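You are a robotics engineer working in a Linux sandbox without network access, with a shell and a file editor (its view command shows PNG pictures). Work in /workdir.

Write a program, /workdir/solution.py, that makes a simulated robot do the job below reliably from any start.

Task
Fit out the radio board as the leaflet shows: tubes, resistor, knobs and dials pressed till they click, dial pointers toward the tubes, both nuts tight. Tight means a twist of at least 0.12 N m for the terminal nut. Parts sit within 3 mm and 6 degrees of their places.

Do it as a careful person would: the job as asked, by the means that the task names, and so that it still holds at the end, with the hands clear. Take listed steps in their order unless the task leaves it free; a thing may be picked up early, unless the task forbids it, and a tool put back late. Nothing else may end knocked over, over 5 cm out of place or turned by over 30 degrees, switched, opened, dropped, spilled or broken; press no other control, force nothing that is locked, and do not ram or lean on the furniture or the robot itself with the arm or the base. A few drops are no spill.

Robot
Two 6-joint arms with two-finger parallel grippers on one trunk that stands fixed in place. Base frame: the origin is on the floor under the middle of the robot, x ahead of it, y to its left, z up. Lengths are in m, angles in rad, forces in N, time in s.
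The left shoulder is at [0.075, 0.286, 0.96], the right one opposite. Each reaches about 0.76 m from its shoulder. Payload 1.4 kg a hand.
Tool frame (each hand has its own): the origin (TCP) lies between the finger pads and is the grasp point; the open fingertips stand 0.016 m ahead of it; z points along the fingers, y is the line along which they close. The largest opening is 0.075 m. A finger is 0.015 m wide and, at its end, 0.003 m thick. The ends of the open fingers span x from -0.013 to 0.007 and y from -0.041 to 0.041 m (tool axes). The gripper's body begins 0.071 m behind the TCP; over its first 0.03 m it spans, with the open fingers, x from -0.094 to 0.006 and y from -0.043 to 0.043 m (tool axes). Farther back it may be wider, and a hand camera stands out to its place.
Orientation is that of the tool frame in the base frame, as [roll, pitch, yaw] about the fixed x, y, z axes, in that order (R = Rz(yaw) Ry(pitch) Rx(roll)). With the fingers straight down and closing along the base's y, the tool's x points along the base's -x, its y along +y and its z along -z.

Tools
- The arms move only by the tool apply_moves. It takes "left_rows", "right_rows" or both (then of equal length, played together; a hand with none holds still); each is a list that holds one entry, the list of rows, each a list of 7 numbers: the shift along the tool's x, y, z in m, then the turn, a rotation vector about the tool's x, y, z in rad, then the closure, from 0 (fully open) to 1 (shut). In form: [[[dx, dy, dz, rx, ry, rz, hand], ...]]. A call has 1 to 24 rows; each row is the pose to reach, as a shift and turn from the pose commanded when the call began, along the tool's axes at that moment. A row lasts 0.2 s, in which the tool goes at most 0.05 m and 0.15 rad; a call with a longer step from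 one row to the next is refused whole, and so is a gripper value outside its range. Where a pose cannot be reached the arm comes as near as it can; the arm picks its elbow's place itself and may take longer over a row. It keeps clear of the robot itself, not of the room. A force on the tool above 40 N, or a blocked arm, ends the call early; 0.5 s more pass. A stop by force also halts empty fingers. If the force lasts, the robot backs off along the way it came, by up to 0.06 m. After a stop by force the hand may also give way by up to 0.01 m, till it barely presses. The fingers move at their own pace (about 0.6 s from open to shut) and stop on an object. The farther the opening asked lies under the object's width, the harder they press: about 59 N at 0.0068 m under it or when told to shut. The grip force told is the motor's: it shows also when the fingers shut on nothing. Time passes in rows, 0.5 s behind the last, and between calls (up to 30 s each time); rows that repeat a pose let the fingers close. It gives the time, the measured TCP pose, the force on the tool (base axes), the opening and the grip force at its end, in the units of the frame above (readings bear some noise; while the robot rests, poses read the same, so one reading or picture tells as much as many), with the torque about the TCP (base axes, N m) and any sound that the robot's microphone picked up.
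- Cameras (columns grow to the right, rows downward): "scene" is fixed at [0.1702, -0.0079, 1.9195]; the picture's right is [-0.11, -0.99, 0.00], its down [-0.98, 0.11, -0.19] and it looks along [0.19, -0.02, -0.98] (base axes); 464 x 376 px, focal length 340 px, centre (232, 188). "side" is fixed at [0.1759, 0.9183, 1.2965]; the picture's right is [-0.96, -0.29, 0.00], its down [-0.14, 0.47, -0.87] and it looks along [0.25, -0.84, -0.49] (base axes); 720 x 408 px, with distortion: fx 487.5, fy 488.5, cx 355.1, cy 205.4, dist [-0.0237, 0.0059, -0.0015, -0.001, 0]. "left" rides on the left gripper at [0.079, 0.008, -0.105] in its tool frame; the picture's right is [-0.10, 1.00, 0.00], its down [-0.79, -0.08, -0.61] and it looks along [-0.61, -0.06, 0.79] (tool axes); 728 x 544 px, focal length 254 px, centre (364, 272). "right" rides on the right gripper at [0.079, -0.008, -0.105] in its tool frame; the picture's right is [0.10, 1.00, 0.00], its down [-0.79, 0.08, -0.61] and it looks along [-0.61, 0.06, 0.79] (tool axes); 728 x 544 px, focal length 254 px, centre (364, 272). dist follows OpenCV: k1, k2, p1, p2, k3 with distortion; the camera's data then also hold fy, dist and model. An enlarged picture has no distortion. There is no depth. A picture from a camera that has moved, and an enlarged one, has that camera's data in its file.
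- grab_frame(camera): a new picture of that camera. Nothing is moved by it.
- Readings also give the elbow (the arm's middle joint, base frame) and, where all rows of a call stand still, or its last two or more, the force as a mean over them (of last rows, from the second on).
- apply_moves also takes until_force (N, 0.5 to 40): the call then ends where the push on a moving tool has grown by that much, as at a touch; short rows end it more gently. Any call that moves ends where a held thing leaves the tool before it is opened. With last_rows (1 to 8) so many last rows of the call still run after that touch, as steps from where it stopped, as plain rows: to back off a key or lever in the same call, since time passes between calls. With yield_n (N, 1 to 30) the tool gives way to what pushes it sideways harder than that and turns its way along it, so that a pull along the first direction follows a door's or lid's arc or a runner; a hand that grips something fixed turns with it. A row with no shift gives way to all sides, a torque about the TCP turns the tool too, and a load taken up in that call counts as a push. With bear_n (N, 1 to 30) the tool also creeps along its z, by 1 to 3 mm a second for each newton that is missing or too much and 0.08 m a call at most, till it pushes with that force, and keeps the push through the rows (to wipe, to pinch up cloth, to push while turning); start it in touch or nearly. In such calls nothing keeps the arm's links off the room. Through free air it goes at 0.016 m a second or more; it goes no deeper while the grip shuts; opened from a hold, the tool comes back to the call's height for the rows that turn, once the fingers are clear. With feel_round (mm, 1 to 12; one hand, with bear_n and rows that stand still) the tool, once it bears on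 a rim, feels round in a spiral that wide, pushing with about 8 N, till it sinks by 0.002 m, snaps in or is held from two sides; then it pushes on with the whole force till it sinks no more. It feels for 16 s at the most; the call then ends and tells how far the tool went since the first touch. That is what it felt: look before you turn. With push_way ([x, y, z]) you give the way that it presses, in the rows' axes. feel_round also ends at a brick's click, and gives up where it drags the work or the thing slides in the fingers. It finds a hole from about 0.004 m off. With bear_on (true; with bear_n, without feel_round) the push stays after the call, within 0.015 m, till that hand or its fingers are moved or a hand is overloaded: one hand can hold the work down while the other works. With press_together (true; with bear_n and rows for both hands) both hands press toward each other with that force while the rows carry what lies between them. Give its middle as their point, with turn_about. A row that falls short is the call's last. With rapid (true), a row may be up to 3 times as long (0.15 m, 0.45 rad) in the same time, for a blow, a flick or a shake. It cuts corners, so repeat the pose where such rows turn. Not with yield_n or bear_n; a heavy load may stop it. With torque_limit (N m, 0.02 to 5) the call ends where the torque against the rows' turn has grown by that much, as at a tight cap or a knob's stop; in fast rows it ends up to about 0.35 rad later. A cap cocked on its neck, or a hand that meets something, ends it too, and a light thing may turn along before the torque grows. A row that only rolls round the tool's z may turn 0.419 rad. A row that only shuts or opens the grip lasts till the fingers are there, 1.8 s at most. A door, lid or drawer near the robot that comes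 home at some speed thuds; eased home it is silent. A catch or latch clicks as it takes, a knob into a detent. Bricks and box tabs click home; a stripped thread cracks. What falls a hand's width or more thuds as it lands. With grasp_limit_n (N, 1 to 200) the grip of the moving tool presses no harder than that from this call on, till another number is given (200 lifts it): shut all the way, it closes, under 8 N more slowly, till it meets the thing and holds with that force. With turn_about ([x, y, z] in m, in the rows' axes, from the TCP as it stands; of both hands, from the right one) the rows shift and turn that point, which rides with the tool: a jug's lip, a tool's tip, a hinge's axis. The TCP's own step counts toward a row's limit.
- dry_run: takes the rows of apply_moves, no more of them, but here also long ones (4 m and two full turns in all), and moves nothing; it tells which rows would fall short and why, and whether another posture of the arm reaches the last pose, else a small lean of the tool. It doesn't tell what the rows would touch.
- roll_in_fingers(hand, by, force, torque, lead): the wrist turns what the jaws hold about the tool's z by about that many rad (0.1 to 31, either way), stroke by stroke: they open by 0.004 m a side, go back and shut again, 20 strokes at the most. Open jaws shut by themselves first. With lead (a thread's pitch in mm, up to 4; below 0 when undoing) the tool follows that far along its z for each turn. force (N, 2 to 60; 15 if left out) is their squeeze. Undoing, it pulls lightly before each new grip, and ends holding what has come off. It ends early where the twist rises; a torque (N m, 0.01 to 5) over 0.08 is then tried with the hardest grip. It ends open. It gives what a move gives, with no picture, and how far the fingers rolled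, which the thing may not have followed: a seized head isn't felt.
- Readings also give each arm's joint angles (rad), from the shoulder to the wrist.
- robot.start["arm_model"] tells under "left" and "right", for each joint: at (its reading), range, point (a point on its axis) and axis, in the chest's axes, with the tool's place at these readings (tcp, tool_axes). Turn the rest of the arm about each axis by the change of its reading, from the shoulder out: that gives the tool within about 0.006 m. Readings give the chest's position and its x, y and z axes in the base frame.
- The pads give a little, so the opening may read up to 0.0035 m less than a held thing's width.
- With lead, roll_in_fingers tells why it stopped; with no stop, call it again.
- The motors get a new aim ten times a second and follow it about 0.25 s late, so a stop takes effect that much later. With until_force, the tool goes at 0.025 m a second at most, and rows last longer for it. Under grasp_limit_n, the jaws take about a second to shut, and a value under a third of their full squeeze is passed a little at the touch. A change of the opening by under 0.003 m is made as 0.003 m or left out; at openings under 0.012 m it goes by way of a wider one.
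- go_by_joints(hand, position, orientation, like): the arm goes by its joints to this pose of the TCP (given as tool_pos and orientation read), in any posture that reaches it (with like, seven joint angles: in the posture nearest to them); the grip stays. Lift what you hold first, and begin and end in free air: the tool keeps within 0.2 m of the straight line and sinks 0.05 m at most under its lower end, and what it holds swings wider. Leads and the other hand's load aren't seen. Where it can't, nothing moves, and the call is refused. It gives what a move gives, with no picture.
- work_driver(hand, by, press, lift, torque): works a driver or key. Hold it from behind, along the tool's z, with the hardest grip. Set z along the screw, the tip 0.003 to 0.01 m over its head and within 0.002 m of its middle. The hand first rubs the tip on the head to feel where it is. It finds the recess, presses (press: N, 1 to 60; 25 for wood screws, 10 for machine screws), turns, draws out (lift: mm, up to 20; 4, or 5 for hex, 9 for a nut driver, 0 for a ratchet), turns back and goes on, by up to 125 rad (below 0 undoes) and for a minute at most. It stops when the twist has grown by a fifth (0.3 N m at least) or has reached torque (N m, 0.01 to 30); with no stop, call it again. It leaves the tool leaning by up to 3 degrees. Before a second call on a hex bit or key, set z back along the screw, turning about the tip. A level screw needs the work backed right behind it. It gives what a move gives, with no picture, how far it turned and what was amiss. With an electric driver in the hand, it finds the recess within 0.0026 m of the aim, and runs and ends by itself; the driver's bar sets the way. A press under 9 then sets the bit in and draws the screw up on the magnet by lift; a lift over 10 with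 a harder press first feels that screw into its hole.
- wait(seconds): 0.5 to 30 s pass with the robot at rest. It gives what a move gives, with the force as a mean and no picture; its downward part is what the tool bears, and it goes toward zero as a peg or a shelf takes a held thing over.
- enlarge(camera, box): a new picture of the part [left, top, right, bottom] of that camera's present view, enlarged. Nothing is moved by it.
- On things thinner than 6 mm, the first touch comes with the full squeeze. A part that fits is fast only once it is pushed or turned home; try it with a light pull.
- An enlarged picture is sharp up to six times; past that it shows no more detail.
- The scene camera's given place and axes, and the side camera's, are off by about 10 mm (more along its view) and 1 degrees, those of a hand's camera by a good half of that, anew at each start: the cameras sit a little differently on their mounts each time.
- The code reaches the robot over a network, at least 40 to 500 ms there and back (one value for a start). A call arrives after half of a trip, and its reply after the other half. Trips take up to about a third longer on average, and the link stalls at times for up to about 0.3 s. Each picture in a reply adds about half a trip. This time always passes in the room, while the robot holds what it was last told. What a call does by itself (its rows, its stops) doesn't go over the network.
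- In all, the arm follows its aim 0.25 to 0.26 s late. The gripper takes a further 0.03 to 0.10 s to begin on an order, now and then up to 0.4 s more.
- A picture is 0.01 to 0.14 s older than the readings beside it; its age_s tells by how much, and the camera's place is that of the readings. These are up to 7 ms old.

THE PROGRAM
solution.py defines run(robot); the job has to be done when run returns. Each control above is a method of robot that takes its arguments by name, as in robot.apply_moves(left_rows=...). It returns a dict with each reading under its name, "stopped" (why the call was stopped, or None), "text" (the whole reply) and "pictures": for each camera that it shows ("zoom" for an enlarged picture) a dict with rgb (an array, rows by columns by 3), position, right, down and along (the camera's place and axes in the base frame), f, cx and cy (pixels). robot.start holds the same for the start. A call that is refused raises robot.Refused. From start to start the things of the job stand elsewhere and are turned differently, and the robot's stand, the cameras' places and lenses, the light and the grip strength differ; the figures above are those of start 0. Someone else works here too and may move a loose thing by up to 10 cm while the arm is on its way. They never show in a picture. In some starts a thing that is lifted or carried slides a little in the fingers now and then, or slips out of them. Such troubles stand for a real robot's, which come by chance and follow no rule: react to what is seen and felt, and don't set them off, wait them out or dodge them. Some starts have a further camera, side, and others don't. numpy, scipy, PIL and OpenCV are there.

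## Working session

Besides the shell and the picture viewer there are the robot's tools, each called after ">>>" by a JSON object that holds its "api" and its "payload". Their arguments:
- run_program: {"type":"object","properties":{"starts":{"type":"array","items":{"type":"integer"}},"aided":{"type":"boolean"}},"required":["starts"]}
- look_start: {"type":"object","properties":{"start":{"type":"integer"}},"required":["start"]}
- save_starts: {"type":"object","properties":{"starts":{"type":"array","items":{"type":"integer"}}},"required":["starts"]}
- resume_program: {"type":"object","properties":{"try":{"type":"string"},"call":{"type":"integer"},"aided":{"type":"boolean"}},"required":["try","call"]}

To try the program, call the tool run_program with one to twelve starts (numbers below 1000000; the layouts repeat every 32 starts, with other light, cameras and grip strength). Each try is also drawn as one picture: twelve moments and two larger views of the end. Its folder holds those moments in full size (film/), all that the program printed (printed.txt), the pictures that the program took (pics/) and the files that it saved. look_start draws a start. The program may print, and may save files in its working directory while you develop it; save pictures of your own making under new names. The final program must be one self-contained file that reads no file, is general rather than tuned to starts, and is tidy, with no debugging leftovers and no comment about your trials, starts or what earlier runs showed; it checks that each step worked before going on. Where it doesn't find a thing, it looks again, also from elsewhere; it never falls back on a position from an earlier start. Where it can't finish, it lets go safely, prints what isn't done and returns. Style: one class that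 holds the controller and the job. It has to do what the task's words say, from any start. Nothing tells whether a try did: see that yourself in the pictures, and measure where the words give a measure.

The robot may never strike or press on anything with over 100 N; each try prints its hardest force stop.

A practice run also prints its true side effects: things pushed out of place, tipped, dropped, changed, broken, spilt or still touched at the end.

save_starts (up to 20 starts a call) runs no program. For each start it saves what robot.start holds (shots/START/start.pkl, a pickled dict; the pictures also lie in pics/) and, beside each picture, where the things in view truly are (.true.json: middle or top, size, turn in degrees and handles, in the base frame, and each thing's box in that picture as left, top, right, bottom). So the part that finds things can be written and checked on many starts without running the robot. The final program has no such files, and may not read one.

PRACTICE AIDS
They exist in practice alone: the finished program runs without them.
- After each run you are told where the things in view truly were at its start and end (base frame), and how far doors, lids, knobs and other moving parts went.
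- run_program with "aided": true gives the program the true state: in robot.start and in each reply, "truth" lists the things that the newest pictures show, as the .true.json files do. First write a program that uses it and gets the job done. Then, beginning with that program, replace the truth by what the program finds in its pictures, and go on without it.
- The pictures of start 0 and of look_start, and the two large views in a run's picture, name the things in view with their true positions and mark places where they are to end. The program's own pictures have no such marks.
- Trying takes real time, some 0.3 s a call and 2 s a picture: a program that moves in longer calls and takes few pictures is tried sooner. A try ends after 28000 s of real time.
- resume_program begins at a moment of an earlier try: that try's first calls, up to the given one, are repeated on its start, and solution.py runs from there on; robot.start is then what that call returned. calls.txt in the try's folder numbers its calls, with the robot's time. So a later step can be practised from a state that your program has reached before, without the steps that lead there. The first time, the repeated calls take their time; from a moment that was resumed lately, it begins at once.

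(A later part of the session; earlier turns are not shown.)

```bash
cd /workdir && wc -l src/*.py && cat src/a_head.py src/b_model.py
```

```text
   174 src/a_head.py
   583 src/b_model.py
   229 src/b_search.py
   233 src/c_control.py
   267 src/d_plan.py
   304 src/e_find.py
   281 src/f_handle.py
   198 src/g_job.py
  2269 total
"""Fit out the breadboard radio in the order of its leaflet.

Both arms calibrate themselves on the board's markings, find the loose parts
with the hand cameras and fit them one by one under visual control.
Poses are 4x4 matrices in the base frame and may come in batches.
"""
from contextlib import suppress
from types import SimpleNamespace

import cv2
import numpy as np
from scipy.optimize import least_squares
from scipy.spatial.transform import Rotation

MM = 1e-3
DEG = np.pi / 180
X, Y, Z = 0, 1, 2


def turn(axis, angle):
    """Pose turned about one coordinate axis."""
    angle = np.asarray(angle, float)
    pose = np.tile(np.eye(4), angle.shape + (1, 1))
    i, j = (axis + 1) % 3, (axis + 2) % 3
    pose[..., i, i] = pose[..., j, j] = np.cos(angle)
    pose[..., j, i] = np.sin(angle)
    pose[..., i, j] = -np.sin(angle)
    return pose


def shift(x=0.0, y=0.0, z=0.0):
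    """Pose moved along the coordinate axes."""
    offset = np.stack(np.broadcast_arrays(x, y, z), -1)
    pose = np.tile(np.eye(4), offset.shape[:-1] + (1, 1))
    pose[..., :3, 3] = offset
    return pose


def invert(pose):
    inverse = np.array(pose)
    inverse[..., :3, :3] = np.swapaxes(pose[..., :3, :3], -1, -2)
    inverse[..., :3, 3:] = -inverse[..., :3, :3] @ pose[..., :3, 3:]
    return inverse


def to_pose(step):
    """Pose from a shift followed by a rotation vector."""
    step = np.asarray(step, float)
    pose = shift(step[..., 0], step[..., 1], step[..., 2])
    pose[..., :3, :3] = Rotation.from_rotvec(step[..., 3:]).as_matrix()
    return pose


def to_step(pose):
    return np.concatenate([pose[..., :3, 3], Rotation.from_matrix(pose[..., :3, :3]).as_rotvec()], -1)


def carry(pose, points):
    """Points of a frame, seen from the frame that the pose is given in."""
    return points @ np.swapaxes(pose[..., :3, :3], -1, -2) + pose[..., None, :3, 3]


def length(vectors):
    return np.linalg.norm(vectors, axis=-1)


def unit(vectors):
    return vectors / (length(vectors)[..., None] + 1e-12)


def grid(*axes):
    """All combinations of the given values, as one flat array for each axis."""
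    return [values.ravel() for values in np.meshgrid(*axes, indexing="ij")]


def wrap(angle, period=2 * np.pi):
    return (angle + period / 2) % period - period / 2


def first_of(entry):
    return entry[0]


def is_upright(pose):
    return pose[2, 2] > 0.7


def heading_of(pose):
    return np.arctan2(pose[1, 0], pose[0, 0])


def pointing(heading, lean, roll=0.0):
    """Tool orientation: fingers down, leaning toward a heading, camera behind them."""
    return turn(Z, heading) @ turn(Y, np.pi - np.asarray(lean)) @ turn(Z, roll)


# The robot. Each joint is given by its axis and its offset from the joint before.
SIDE = {"left": 1, "right": -1}
OTHER = {"left": "right", "right": "left"}
JOINTS = ((Z, shift()), (Y, shift(0.02)), (Y, shift(z=0.264)),
          (Y, shift(-0.06, 0, 0.245)), (X, shift(z=0.074)), (Z, shift()))
FLANGE = shift(0.044, 0, 0.1663)
LOWEST = np.array([-2.5, -1.5, 0.36, -1.51, -1.51, -2.03])
HIGHEST = np.array([2.5, 2.0, 2.95, 1.51, 1.51, 2.03])
STIFFNESS = np.array([80.0, 80.0, 80.0, 10.0, 10.0, 10.0])
FRICTION_LAG = np.array([0.15, 0.4, 0.3, 0.25, 0.2, 0.2]) * DEG
JOINT_STEP = np.array([0.14, 0.14, 0.16, 0.25, 0.25, 0.3])
RUN_UP = np.array([0.7, 1.2, 1.0, 1.6, 1.6, 1.6]) * DEG
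MASSES = ((1, 1.47, (0, 0, 0.132)), (2, 0.98, (-0.03, 0, 0.122)), (3, 0.47, (0, 0, 0.037)),
          (4, 0.4, (0, 0, 0.03)), (5, 0.7, (0.009, 0, 0.086)))
MOUNT = {"left": to_pose([0.0794, 0.0077, -0.1045, -0.4964, -0.5473, 1.6020]),
         "right": to_pose([0.0791, -0.0077, -0.1040, -0.5332, -0.4845, 1.4156])}
OPENING = 0.075
FINGERTIP = (0, 0, 11 * MM)
FREE = (0, 0, 0)
PARKED = np.array([0, -0.29, 2.0, 1.44, 0, 0])
# Spread of an arm's errors: joint offsets, sag, foot pose and camera mount.
ARM_SPREAD = np.r_[0.01, 0.02, 0.02, 0.05, 0.05, 0.05, 1e-6, 0.001, 0.002, 0.006, 0.015, 1e-6,
                   [0.004] * 3, 0.015, 0.02, 0.002, [0.005] * 3, [0.008] * 3]
# Corners (x, z, thickness) of a finger and (x, y, z) of the gripper's body.
FINGER = np.array([(6, 16, 3), (-7, 16, 3), (6, -10, 8), (6, -45, 21), (6, -62, 21),
                   (-67, -36, 12), (-100, -52, 21), (-100, -62, 21)]) * MM
BODY = np.array(grid((-96, 7), (-46, 46), (-60, -90))).T * MM


def outward(hand, x, y):
    """Heading from an arm's foot to a place."""
    return np.arctan2(y - 0.3 * SIDE[hand], x - 0.06)


def chain(angles):
    """Frames of the six joints and of the tool, seen from the arm's foot."""
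    frames = [np.eye(4)]
    for k, (axis, offset) in enumerate(JOINTS):
        frames.append(frames[-1] @ offset @ turn(axis, angles[..., k]))
    return frames[1:] + [frames[-1] @ FLANGE]


def solve_chain(pose):
    """Joint angles, elbow up, for a tool pose seen from the arm's foot; NaN out of reach."""
    wrist = pose @ invert(FLANGE)
    swing = np.arctan2(wrist[..., 1, 3], wrist[..., 0, 3])
    wrist = turn(Z, -swing) @ wrist
    pitch = np.arctan2(wrist[..., 0, 2], wrist[..., 2, 2]) % (2 * np.pi)
    out = wrist[..., 0, 3] - 0.02 - 0.074 * np.sin(pitch)
    up = wrist[..., 2, 3] - 0.074 * np.cos(pitch)
    upper, fore = 0.264, np.hypot(0.06, 0.245)
    cosine = (out ** 2 + up ** 2 - upper ** 2 - fore ** 2) / (2 * upper * fore)
    bend = np.where(abs(cosine) < 1, np.arccos(np.clip(cosine, -1, 1)), np.nan)
    shoulder = np.arctan2(out, up) - np.arctan2(fore * np.sin(bend), upper + fore * cosine)
    elbow = bend + np.arctan2(0.06, 0.245)
    return np.stack([swing, shoulder, elbow, pitch - shoulder - elbow, -np.arcsin(np.clip(wrist[..., 1, 2], -1, 1)),
                     np.arctan2(wrist[..., 1, 0], wrist[..., 1, 1])], -1)


def joint_torques(frames, point, force, joints=6):
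    """Torques that a force at a point puts on the first joints."""
    torques = np.zeros(point.shape[:-1] + (6,))
    for k in range(joints):
        moment = np.cross(point - frames[k][..., :3, 3], force)
        torques[..., k] = (moment * frames[k][..., :3, JOINTS[k][0]]).sum(-1)
    return torques


def weight_torques(angles):
    frames = chain(angles)
    return sum(joint_torques(frames, (frames[k] @ np.r_[centre, 1])[..., :3], (0, 0, -9.81 * mass), k + 1)
               for k, mass, centre in MASSES)


def finger_corners(width):
    """Corners of both fingers in the tool frame."""
    x, z, thickness = np.vstack([FINGER, FINGER * (1, 1, 0)]).T
    return [np.c_[x, side * (width / 2 + thickness), z] for side in (-1, 1)]


# Colours are square roots of RGB. Shiny surfaces take any colour, so they have none.
BLACK, WHITE, CREAM = (0.25, 0.25, 0.25), (0.95, 0.92, 0.88), (0.9, 0.85, 0.72)
MAHOGANY = (0.55, 0.42, 0.38)
BRASS, AMBER, COPPER, YELLOW = (0.72, 0.58, 0.3), (0.82, 0.56, 0.25), (0.75, 0.45, 0.28), (0.95, 0.8, 0.3)
GREEN, RED, BLUE = (0.42, 0.65, 0.42), (0.8, 0.38, 0.36), (0.42, 0.52, 0.78)
SHINY = (np.nan,) * 3


def turned(*outline):
    """Solid of revolution from nodes (radius mm, height mm, colour up to the next node)."""
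    outline = outline if outline[0][1] == outline[1][1] else ((0, *outline[0][1:]), *outline)
    nodes = np.array([node[:2] for node in outline]) * MM
    return SimpleNamespace(nodes=nodes, colours=np.array([node[2] for node in outline[:-1]]),
                           radius=nodes[:, 0].max(), height=nodes[:, 1].max())


def outer_radius(solid, heights):
    rising = solid.nodes[:solid.nodes[:, 1].argmax() + 1]
    return np.interp(heights, rising[:, 1], rising[:, 0], left=0, right=0)


def is_hidden(solid, points, eye):
    sight = points[:, None] + unit(eye - points)[:, None] * np.geomspace(0.002, 0.08, 14)[:, None]
    return (length(sight[..., :2]) < outer_radius(solid, sight[..., 2]) - 0.3 * MM).any(1)


def solid_edges(solid, eye, backdrop, spacing=2 * MM):
    """Visible edges of a turned solid as rows of point, tangent and contrast (right minus left)."""
    nodes, colours = solid.nodes, solid.colours
    slopes = np.diff(nodes, axis=0)
    normals = unit(slopes[:, ::-1] * (1, -1))
    distance, bearing = np.hypot(eye[0], eye[1]), np.arctan2(eye[1], eye[0])
    rows = [np.zeros((0, 9))]
    for k in range(1, len(slopes)):
        radius, height = nodes[k]
        angle = np.linspace(0, 2 * np.pi, max(8, int(2 * np.pi * radius / spacing)), endpoint=False)
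        below, above = normals[k - 1:k + 1] @ [distance * np.cos(angle - bearing) - radius,
                                               np.full_like(angle, eye[2] - height)] > 0
        convex = slopes[k - 1, 0] * slopes[k, 1] > slopes[k - 1, 1] * slopes[k, 0]
        painted = not np.array_equal(colours[k - 1], colours[k], equal_nan=True)
        contrast = np.where(below[:, None], colours[k - 1], backdrop) - np.where(above[:, None], colours[k], backdrop)
        tangent = np.c_[-np.sin(angle), np.cos(angle), 0 * angle]
        ring = np.c_[radius * np.cos(angle), radius * np.sin(angle), height + 0 * angle, tangent, contrast]
        rows.append(ring[(below & above & painted) | ((below != above) & convex)])
    for k in np.flatnonzero(normals[:, 0] > 0.1):
        cosine = normals[k] @ (nodes[k] - (0, eye[2])) / (normals[k, 0] * distance + 1e-12)
        count = round(length(slopes[k]) / spacing)
        if abs(cosine) < 1 and count:
            radius, height = (nodes[k] + (np.arange(count)[:, None] + 0.5) / count * slopes[k]).T
            for side in (-1, 1):
                angle = bearing + side * np.arccos(cosine)
                out = np.array([np.cos(angle), np.sin(angle)])
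                shared = np.r_[side * unit(np.r_[slopes[k, 0] * out, slopes[k, 1]]), backdrop - colours[k]]
                rows.append(np.c_[radius[:, None] * out, height, np.tile(shared, (count, 1))])
    edges = np.vstack(rows)
    return edges[~is_hidden(solid, edges[:, :3], eye)]


def outline_edges(corners, contrast, count=3):
    """Edges of a flat mark whose corners (mm) run counter-clockwise; contrast is outside minus inside."""
    corners = np.array(corners, float) * MM
    sides = np.roll(corners, -1, 0) - corners
    return np.array([np.r_[corner + side * share, unit(side), contrast] for corner, side in zip(corners, sides)
                     for share in np.linspace(0, 1, count + 2)[1:-1] if length(side) > 2 * MM])


def carry_edges(pose, edges):
    return np.c_[carry(pose, edges[:, :3]), edges[:, 3:6] @ pose[:3, :3].T, edges[:, 6:]]


# The board. Its frame lies in the middle of its top, x along it, y toward the tubes.
TABLE = 0.74
BOARD_TOP = 0.0243
SOCKETS = [(x, 64) for x in (-140, -70, 0, 70, 140)]
COIL_PLACES = [(-105, 0), (0, 0), (105, 0)]
SHAFTS = [(-113, -70), (113, -70), (-50, -62), (50, -62)]
POSTS = [(-168, -4), (-168, -66)]
CLIPS = (159.7, -35.8)
SOCKET = turned((22.8, 0, BLACK), (22.8, 3.3, BLACK), (21.6, 4.5, BLACK), (18.7, 4.5, SHINY), (18.7, 19.7, CREAM),
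                (15.3, 19.7, BLACK), (15.3, 4, BLACK))
SHAFT = turned((8.3, 0, SHINY), (8.3, 2.6, WHITE), (7.8, 3.3, WHITE), (3, 3.3, BRASS), (3, 12.9, BRASS), (1.7, 14.4, BRASS),
               (0, 14.4, BRASS))
POST = turned((8.9, 0, BLACK), (8.9, 6.5, BLACK), (8, 7.5, BLACK), (2.8, 7.5, BRASS), (2.8, 17, BRASS), (1.9, 18.6, BRASS),
              (0, 18.6, BRASS))
COIL_BASE = {colour: turned((20.7, 0, CREAM), (20.8, 7.5, CREAM), (19.2, 9.7, CREAM), (18.2, 9.7, colour),
                            (13.5, 9.7, CREAM), (0, 9.7, CREAM)) for colour in (GREEN, RED, BLUE)}
PIN_HOLE = turned((4, 9.7, CREAM), (2.5, 9.7, BLACK), (0, 9.7, BLACK))
FIXTURES = ([(SOCKET, x, y) for x, y in SOCKETS] + [(SHAFT, x, y) for x, y in SHAFTS] + [(POST, x, y) for x, y in POSTS]
            + [(COIL_BASE[colour], x, y) for colour, (x, y) in zip((GREEN, RED, BLUE), COIL_PLACES)]
            + [(PIN_HOLE, x + pin, y) for x, y in COIL_PLACES for pin in (-8, 8)])
PRINT = np.subtract(MAHOGANY, WHITE)
POINTER_MARK = outline_edges([(0, 24.2, 0), (4, 32.8, 0), (-4, 32.8, 0)], PRINT)
TICK_MARK = outline_edges([(0.4, 26.5, 0), (0.4, 30, 0), (-0.4, 30, 0), (-0.4, 26.5, 0)], PRINT, 1)
MARKS = np.vstack([carry_edges(shift(x * MM, -62 * MM) @ turn(Z, 15 * DEG * k), TICK_MARK if k else POINTER_MARK)
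                   for x in (-50, 50) for k in range(-5, 6)])


def board_edges(eye):
    return np.vstack([MARKS] + [carry_edges(shift(x * MM, y * MM), solid_edges(
        solid, eye - (x * MM, y * MM, 0), MAHOGANY, 4 * MM)) for solid, x, y in FIXTURES])


def to_view(picture):
    """A picture's colours, its camera as told and a mask of the pixels that may be used."""
    pose = shift(*picture["position"])
    pose[:3, :3] = Rotation.from_matrix(np.array([picture[key] for key in ("right", "down", "along")]).T).as_matrix()
    clear = np.zeros(picture["rgb"].shape[:2], np.uint8)
    clear[3:-3, 3:-3] = 255
    return SimpleNamespace(pose=pose, focal=picture["f"], centre=np.array([picture["cx"], picture["cy"]]), clear=clear,
                           image=np.sqrt(picture["rgb"].astype(np.float32) / 255 + 0.01), smoothed={})


def project(view, points):
    """Picture coordinates of points; those behind the camera land far outside."""
    local = (points - view.pose[:3, 3]) @ view.pose[:3, :3]
    return local[..., :2] / np.maximum(local[..., 2:], 1e-4) * view.focal + view.centre - 0.5


def eye_in(view, pose):
    return (invert(pose) @ view.pose[:, 3])[:3]


def sample(image, pixels):
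    pixels = np.clip(pixels, -9, 9999).astype(np.float32)
    return cv2.remap(image, pixels[..., 0], pixels[..., 1], cv2.INTER_LINEAR)


def blur(image, sigma):
    return cv2.GaussianBlur(image, (0, 0), sigma)


def blurred(view, sigma):
    """The view's image, smoothed by about so many pixels."""
    level = round(2 * np.log2(max(sigma, 0.7)))
    if level not in view.smoothed:
        view.smoothed[level] = blur(view.image, 2 ** (level / 2))
    return view.smoothed[level]


def hide(view, points):
    """Mark what the hull of these points covers in the view as not to be used."""
    if ((points - view.pose[:3, 3]) @ view.pose[:3, 2]).min() > 0.005:
        hull = cv2.convexHull(np.clip(project(view, points), -2e4, 2e4).astype(np.int32))
        cv2.fillConvexPoly(view.clear, hull, 0)
        cv2.polylines(view.clear, [hull], True, 0, int(view.focal / 40))


def find_edges(view, edges, pose, reach):
    """Look across each edge for steps in colour; rows of gradient, noise, three offsets and their strengths."""
    rays = edges[:, :3] - eye_in(view, pose)
    across = unit(np.cross(rays, edges[:, 3:6]))
    middle = project(view, carry(pose, edges[:, :3]))
    stride = (project(view, carry(pose, edges[:, :3] + across * 1e-4)) - middle) * 1e4
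    usable = sample(view.clear, middle[None])[0] == 255 if len(edges) else np.zeros(0, bool)
    if not usable.any():
        return np.zeros((0, 13))
    edges, across, middle, stride = edges[usable], across[usable], middle[usable], stride[usable]
< truncated lines 344-505 >
...5, -52, 11), (-48, -50, 11), (-70, -48, 10), (-91, -55, 10)]) * MM
HAND_BALLS = np.array(
    [(x, y, -75, 18) for x in (-80, -44, -8) for y in (-32, 0, 32)] + [(-44, 0, z, 34) for z in (-105, -135, -166)]
    + [(-84, 0, -100, 18), (0, 0, -113, 12), (28, 0, -114, 12), (56, 0, -115, 14), (88, 0, -117, 23)]) * MM
LINK_BALLS = {3: np.array([(0, 0, 0, 42), (-55, 0, 74, 38), (-55, 0, 35, 32)]) * MM,
              2: np.array([(-60, 0, 185, 34), (-60, 0, 125, 34)]) * MM}


def hand_balls(width):
    x, z, radius = FINGER_BALLS.T
    return np.vstack([np.c_[x, side * (width / 2 + radius), z, radius] for side in (-1, 1)] + [HAND_BALLS])


def place_block(pose, item):
    return item[0] @ invert(pose), item[1], item[2]


def peg(x, y, radius, top, bottom=0):
    return block(shift(x * MM, y * MM), 0, 0, bottom * MM, top * MM, radius * MM)


CLIP_BLOCKS = [block(shift((CLIPS[0] + x) * MM, (CLIPS[1] + y) * MM), 2.9 * MM, half * MM, 0, top * MM)
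               for x in (-17, 17) for y, half, top in ((-6.8, 1.4, 13.2), (6.8, 1.4, 13.2), (0, 8, 7.5))]
BOARD_BLOCKS = ([block(shift(), 0.19, 0.1, -BOARD_TOP, 0)] + CLIP_BLOCKS
                + [peg(x, y, 20, 20) for x, y in SOCKETS] + [peg(x, y, 21.5, 10) for x, y in COIL_PLACES]
                + [peg(x, y, 3, 14.5) for x, y in SHAFTS] + [peg(x, y, 3, 18.6) for x, y in POSTS]
                + [peg(x, y, 9, 7.5) for x, y in POSTS])


# The parts. Their frames lie in the middle of their feet, z along their axes.
def kind(name, solid, bands, grip, looks, rests, tilts, extras=(), marks=np.zeros((0, 9)), period=0.0):
    """A kind of part, covered by bands and held by its grip band; each is radius, bottom and top in mm.

    Rests are the poses in which it is laid out. Tilts (degrees) are all at which it stays on a level top,
    each with how far off it may be let go. Extras are further solids with their x in mm.
    The period is the turn after which it looks the same.
    """
    balls = [(0, 0, height, radius) for radius, bottom, top in bands for height in
             np.linspace(bottom + min(radius, top - bottom) / 2, top - min(radius, top - bottom) / 2, 3)]
    return SimpleNamespace(name=name, solid=solid, extras=extras, marks=marks, period=period, grip=np.array(grip) * MM,
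                           looks=looks, rests=rests, tilts=np.array(list(tilts.items())) * DEG,
                           blocks=[peg(0, 0, radius, top, bottom) for radius, bottom, top in bands],
                           balls=np.array(balls) * MM, height=bands[-1][2] * MM, radius=max(bands)[0] * MM)


def lying(middle, radius, tilt=90):
    """Rest pose of a part on its side, this far along its axis over the origin."""
    return shift(z=radius * MM) @ turn(Y, tilt * DEG) @ shift(z=-middle * MM)


def laid(kind_of_part, tilt):
    """Pose of a part that touches a level top at this tilt, with its middle over the origin."""
    tilt = np.asarray(tilt, float)
    radius, height = np.vstack([kind_of_part.solid.nodes] + [solid.nodes + (abs(x) * MM, 0)
                                                             for solid, x in kind_of_part.extras]).T
    lowest = (height * np.cos(tilt)[..., None] - radius * abs(np.sin(tilt))[..., None]).min(-1)
    return shift(-kind_of_part.height / 2 * np.sin(tilt), 0, -lowest) @ turn(Y, tilt)


UPRIGHT, IN_RACK, ANY_GREY = shift(), shift(z=5 * MM), "dark grey pale"


def tube(name, colour, tints):
    return kind(name, turned((14.3, 0, BLACK), (15, 0.8, BLACK), (15, 25, BLACK), (14.2, 25, colour), (19.1, 55, colour),
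                             (19.1, 71, colour), (12.5, 84.5, colour), (6, 88.7, colour), (0, 90, colour)),
                [(15, 0, 30), (19.2, 30, 90)], (19.1, 55, 71),
                [(8, "dark grey"), (18, "dark grey"), (40, tints), (58, tints), (76, tints)],
                [lying(45, 18.2, 86), UPRIGHT, IN_RACK], {86: 0, 0: 0})


def coil(name, colour):
    return kind(name, turned((14.6, 9, BLACK), (14.6, 15.2, colour), (15, 15.8, colour), (15, 48.4, colour),
                             (14.6, 48.9, BLACK), (14.6, 54.6, BLACK), (13.2, 56, BLACK), (11.6, 56, colour), (0, 56, colour)),
                [(10, 0, 9), (15, 9, 56)], (15, 20, 54), [(along, name.split()[0]) for along in (23, 32, 41)],
                [UPRIGHT, lying(32, 15)], {90: 0, 0: 0, 180: 0}, [(PIN, -8), (PIN, 8)], period=np.pi)


PIN = turned((1, 0, SHINY), (2, 1.8, SHINY), (2, 9, SHINY))
DIAL_MARKS = np.vstack([
    outline_edges([(0, 13, 24.3), (-4.7, -7.2, 24.3), (4.7, -7.2, 24.3)], np.subtract(BLACK, WHITE), 10),
    outline_edges([(0.6, 16, 6.8), (0.6, 23, 3.4), (-0.6, 23, 3.4), (-0.6, 16, 6.8)], np.subtract(BLACK, WHITE))])
# The kinds that are easiest to tell come first.
KINDS = {k.name: k for k in (
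    coil("green coil", GREEN), coil("red coil", RED), coil("blue coil", BLUE), tube("amber tube", AMBER, "amber"),
    kind("can", turned((0, 0, BLACK), (22.5, 0, COPPER), (24.5, 0, COPPER), (24.3, 63.5, COPPER), (23.7, 65.3, COPPER),
                       (22, 66, COPPER), (0, 66, COPPER)), [(24.5, 0, 66)], (24.5, 15, 63),
         [(8, "copper"), (30, "copper amber"), (60, "copper amber pale grey")], [UPRIGHT], {0: 15, 90: 15, 180: 0}),
    kind("dial", turned((24, 0, BLACK), (24, 2.5, BLACK), (14.7, 7, BLACK), (14.7, 21.5, BLACK), (14, 23.3, BLACK),
                        (12.2, 24, BLACK), (0, 24, BLACK)), [(24, 0, 4), (19, 0, 6), (14.7, 6, 24)], (15, 8, 22),
         [(9, "dark grey")], [UPRIGHT], {0: 48, 116: 12, 180: 0}, marks=DIAL_MARKS, period=2 * np.pi),
    tube("silvered tube", SHINY, ANY_GREY),
    kind("knob", turned((0, 0, BLACK), (3.2, 0, CREAM), (12.45, 0, CREAM), (12.4, 17, CREAM), (11.4, 18.8, CREAM),
                        (9.7, 19.5, CREAM), (0, 19.5, CREAM)), [(12.5, 0, 19.5)], (12.5, 2, 17.5),
         [(9, "pale grey"), (17, "pale grey")], [UPRIGHT], {0: 32, 90: 22, 180: 0}),
    kind("nut", turned((0, 0, BLACK), (3.3, 0, BRASS), (7.8, 0, BRASS), (7.8, 4.5, BRASS), (11.3, 4.5, BRASS),
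                       (11.3, 12, BRASS), (10.6, 13, BRASS), (3.3, 13, BLACK), (0, 13, BLACK)), [(11.5, 0, 13)],
         (11.4, 4.5, 13), [(9, "yellow amber pale grey")], [UPRIGHT], {0: 25, 90: 20, 180: 0}),
    kind("resistor", turned((5, 0, SHINY), (5, 7.2, YELLOW), (5, 36.8, SHINY), (5, 44, SHINY), (0, 44, SHINY)),
         [(5, 0, 44)], (5, 10, 34), [(3, ANY_GREY), (12, "yellow"), (22, "yellow"), (32, "yellow"), (41, ANY_GREY)],
         [lying(22, 5)], {90: 0}))}


def telling_edges(kind_of_part, eye):
    """Visible edges that tell how a part is spun about its axis; marks seen at a grazing angle do not."""
    marks = kind_of_part.marks[unit(eye - kind_of_part.marks[:, :3])[:, 2] > 0.22]
    edges = np.vstack([marks] + [carry_edges(shift(x * MM), solid_edges(
        solid, eye - (x * MM, 0, 0), np.array(SHINY), 0.75 * MM)) for solid, x in kind_of_part.extras])
    return edges[~is_hidden(kind_of_part.solid, edges[:, :3], eye)]


def part_edges(kind_of_part, eye):
    return np.vstack([solid_edges(kind_of_part.solid, eye, np.array(SHINY), 1.5 * MM), telling_edges(kind_of_part, eye)])


def find_spin(view, kind_of_part, pose):
    """By how much the spin at which a part's pins or marks show best beats any other, and the pose so spun."""
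    spins = np.arange(-kind_of_part.period / 2, kind_of_part.period / 2, 3 * DEG)
    scores = np.zeros(len(spins))
    for k, spun in enumerate(pose @ turn(Z, spins)):
        found = find_edges(view, telling_edges(kind_of_part, eye_in(view, spun)), spun, 0.6 * MM)
        near = np.exp(-0.5 * (found[:, 7:10] / (2 * found[:, 6:7])) ** 2)
        scores[k] = ((found[:, 10:] * near).max(1) - 0.2).sum()
    best = scores.argmax()
    apart = wrap(spins - spins[best], kind_of_part.period)
    weights = np.maximum(scores - 0.7 * scores[best], 0) * (abs(apart) < 10 * DEG)
    return (scores[best] - max(scores[abs(apart) > 25 * DEG].max(), 0),
            pose @ turn(Z, spins[best] + weights @ apart / (weights.sum() + 1e-9)))


END_FOR_END = shift(z=65 * MM) @ turn(X, np.pi)


def is_reversed(view, coil_kind, pose):
    """Tells whether a coil shows the other end than this pose has it: its top is coloured, its foot is all black."""
    eye, hue = eye_in(view, pose), np.log(coil_kind.solid.colours[-1]) - np.log(coil_kind.solid.colours[-1]).mean()
    top = eye[2] > 32 * MM
    radius, angle = grid((3, 13.3), np.arange(16) * np.pi / 8)
    face = np.c_[radius * np.cos(angle), radius * np.sin(angle), np.full_like(angle, 56 if top else 9)] * MM
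    middle, rim = np.log(sample(view.image, project(view, carry(pose, face)).reshape(2, -1, 2)) + 1e-3) @ hue / (hue @ hue)
    tinted = np.median(middle) - np.percentile(rim, 25)
    return abs(unit(eye - face.mean(0))[2]) > 0.25 and (tinted < 0.12 if top else tinted > 0.42)


# The flat face of a finger: rows (a, b, c) of a x + b z < c.
PAD = np.array([(1, 0, 5 * MM), (0, 1, 15 * MM), (0, -1, 8 * MM), (-1, 0, 12 * MM), (-0.65, 0.76, 15.5 * MM)])


def to_grasps(kind_of_part, values):
    """Tool poses in a part's frame that close across its axis, and how much of its grip band lies on the pads.

    Values run from 0 to 1: the height in the band, the heading, the lean and the place on the pad.
    """
    _, bottom, top = kind_of_part.grip
    height, heading, lean, x, z = np.moveaxis(values, -1, 0)
    grasps = (shift(z=bottom + height * (top - bottom)) @ pointing(2 * np.pi * heading, 5.4 * lean - 2.7)
              @ shift((6 - 10 * x) * MM, 0, (4 - 18 * z) * MM))
    band = carry(invert(grasps), np.linspace((0, 0, bottom), (0, 0, top), 24))
    return grasps, (band[..., ::2] @ PAD[:, :2].T < PAD[:, 2]).all(-1).mean(-1) * (top - bottom)


def to_touches(kind_of_part, pose, headings, leans, rolls):
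    """Tool poses that lay a flat side of the shut fingertips on a part's far edge, and the way that side faces."""
    tools = pointing(headings, leans, rolls)
    across = np.c_[np.cos(rolls), -np.sin(rolls), 0 * rolls]
    facing = (tools[:, :3, :3] @ unit(across + abs(across[:, 1:2]) * (0, 0, 0.19))[..., None])[..., 0]
    radius, height = np.repeat(kind_of_part.solid.nodes, 36, 0).T
    angle = np.arange(len(radius)) * 10 * DEG
    surface = carry(pose, np.c_[radius * np.cos(angle), radius * np.sin(angle), height])
    depth = facing @ surface.T
    weights = np.exp((depth.min(1, keepdims=True) - depth) / (0.2 * MM))
    spots = (tools[:, :3, :3] @ (across * (6 * MM, 4 * MM, 0) + FINGERTIP)[..., None])[..., 0]
    tools[:, :3, 3] = weights @ surface / weights.sum(1, keepdims=True) - spots
    return tools, facing


def jaws(kind_of_part, gap):
    """Opening that leaves this gap on each side of a part."""
    return min(2 * (kind_of_part.grip[0] + gap), OPENING)


def corners_of(kind_of_part, pose, margin=0.0):
    reach = kind_of_part.radius + margin
    return carry(pose, np.array(grid((-reach, reach), (-reach, reach), (-margin, kind_of_part.height + margin))).T)


def middle_of(kind_of_part, pose):
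    return (pose @ (0, 0, kind_of_part.height / 2, 1))[..., :3]


def blocks_of(kind_of_part, pose):
    return [place_block(pose, item) for item in kind_of_part.blocks]


def square_round(point, half):
    return point + np.array(grid((-half, half), (-half, half), (0,))).T


def fit_part(view, kind_of_part, pose, information, reaches, slack=0.0):
    fit = fit_edges([view], lambda eye: part_edges(kind_of_part, eye), pose, information, reaches, slack)
    fit.pose = settle_spin(kind_of_part, fit.pose, pose)
    return fit


def reframe(information, pose):
    """Information about moves in an outer frame, restated for moves of a frame at this pose in it."""
    rotation = pose[:3, :3]
    change = np.block([[rotation, np.cross(pose[:3, 3], rotation.T).T], [np.zeros((3, 3)), rotation]])
    return change.T @ information @ change


def resting(kind_of_part, pose, across, up, tilt, yaw):
    """Prior for a part on a level top, from spreads (mm, degrees) about its middle in the room's axes."""
    return reframe(certainty(across, across, up, tilt, tilt, yaw), shift(*-middle_of(kind_of_part, pose)) @ pose)


def block_points(item):
    """Points whose hull is a round obstacle."""
    inverse, half, radius = item
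    angle, z = grid(np.arange(12) * np.pi / 6, (-half[2], half[2]))
    return carry(invert(inverse), np.c_[radius * np.cos(angle), radius * np.sin(angle), z])


def settle_spin(kind_of_part, pose, like):
    """The same pose, with a round part spun about its axis to be most like another."""
    return pose if kind_of_part.period else pose @ turn(Z, -heading_of(invert(like) @ pose))


def place(name, x, y, z, entry, snaps=False, guided=True, sunk=2, above=0, pose=shift()):
    """Where a part belongs (mm); it meets its mount so much higher, and may have to start from farther above.

    It is sunk some way into the mount by sight. From there on most mounts guide their part.
    """
    return SimpleNamespace(kind=KINDS[name], seat=shift(x * MM, y * MM, z * MM) @ pose, entry=entry * MM, snaps=snaps,
                           guided=guided, lowered=(entry - sunk) * MM, headroom=(max(entry, above) + 12) * MM)


ON_ITS_SIDE = turn(Y, np.pi / 2) @ shift(z=-KINDS["resistor"].height / 2)
PLACES = ([place("silvered tube", *SOCKETS[k], 5.7, 14, snaps=True) for k in (0, 1, 2, 4)]
          + [place("amber tube", *SOCKETS[3], 5.7, 14, snaps=True)]
          + [place(colour + " coil", *spot, 1.2, 8.7) for colour, spot in zip(("green", "red", "blue"), COIL_PLACES)]
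          + [place("can", *COIL_PLACES[k], 0, 9.7, sunk=10, above=57) for k in (0, 2)]
          + [place("resistor", *CLIPS, 12.5, 5, snaps=True, guided=False, pose=ON_ITS_SIDE)]
          + [place("nut", *spot, 13.2, 5.4) for spot in POSTS]
          + [place(name, *spot, 3.8, 10.6, snaps=True) for name, spot in zip(("knob", "knob", "dial", "dial"), SHAFTS)])
THREAD, PITCH, NOTCHES = 6 * MM, 1 * MM, 48
TWIST, AMPLE_TWIST = 0.12, 0.2
GAP, BACK_OFF, HOVER, LIFT = 6 * MM, 45 * MM, 6 * MM, 30 * MM
# Pushes that follow each other until a part clicks; those from the sides free one that jams.
PUSHES = ((0, 0, -13), (0, 0, -19), (0, 0, -25), (4, 0, -25), (0, 4, -25), (-4, 0, -25), (0, -4, -25), (0, 0, -31))
TRUNK = [block(shift(-0.1, 0), 0.268, 0.5, 0, 0.893)] + [block(shift(0.06, y), 0, 0, 0, 1.04, 0.064) for y in (-0.3, 0.3)]
# Tool places (x, y to the arm's side, heading, lean) that overlook the table, and the part of the picture to take.
OUTLOOKS = ((0.28, 0.14, -0.3, 0), (0.45, 0.06, -0.45, 0.4), (0.53, 0.26, -0.1, 0.42), (0.48, 0.32, 0.7, 0.3),
            (0.45, 0.3, 0, 0.15), (0.33, 0.33, 0.9, 0.05), (0.3, 0.3, 0.1, -0.1))
WIDE = (110, 0, 618, 380)


def centred(grasp):
    """The grasp once the fingers have drawn the part's axis into the plane between them."""
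    held = invert(grasp)
    axis, foot = held[:3, 2], held[:3, 3]
    level = unit(axis * (1, 0, 1))
    middle = foot - axis * (foot @ axis)
    return invert(shift(*middle * (1, 0, 1)) @ to_pose(np.r_[0, 0, 0, np.cross(axis, level)]) @ shift(*-middle) @ held)
```

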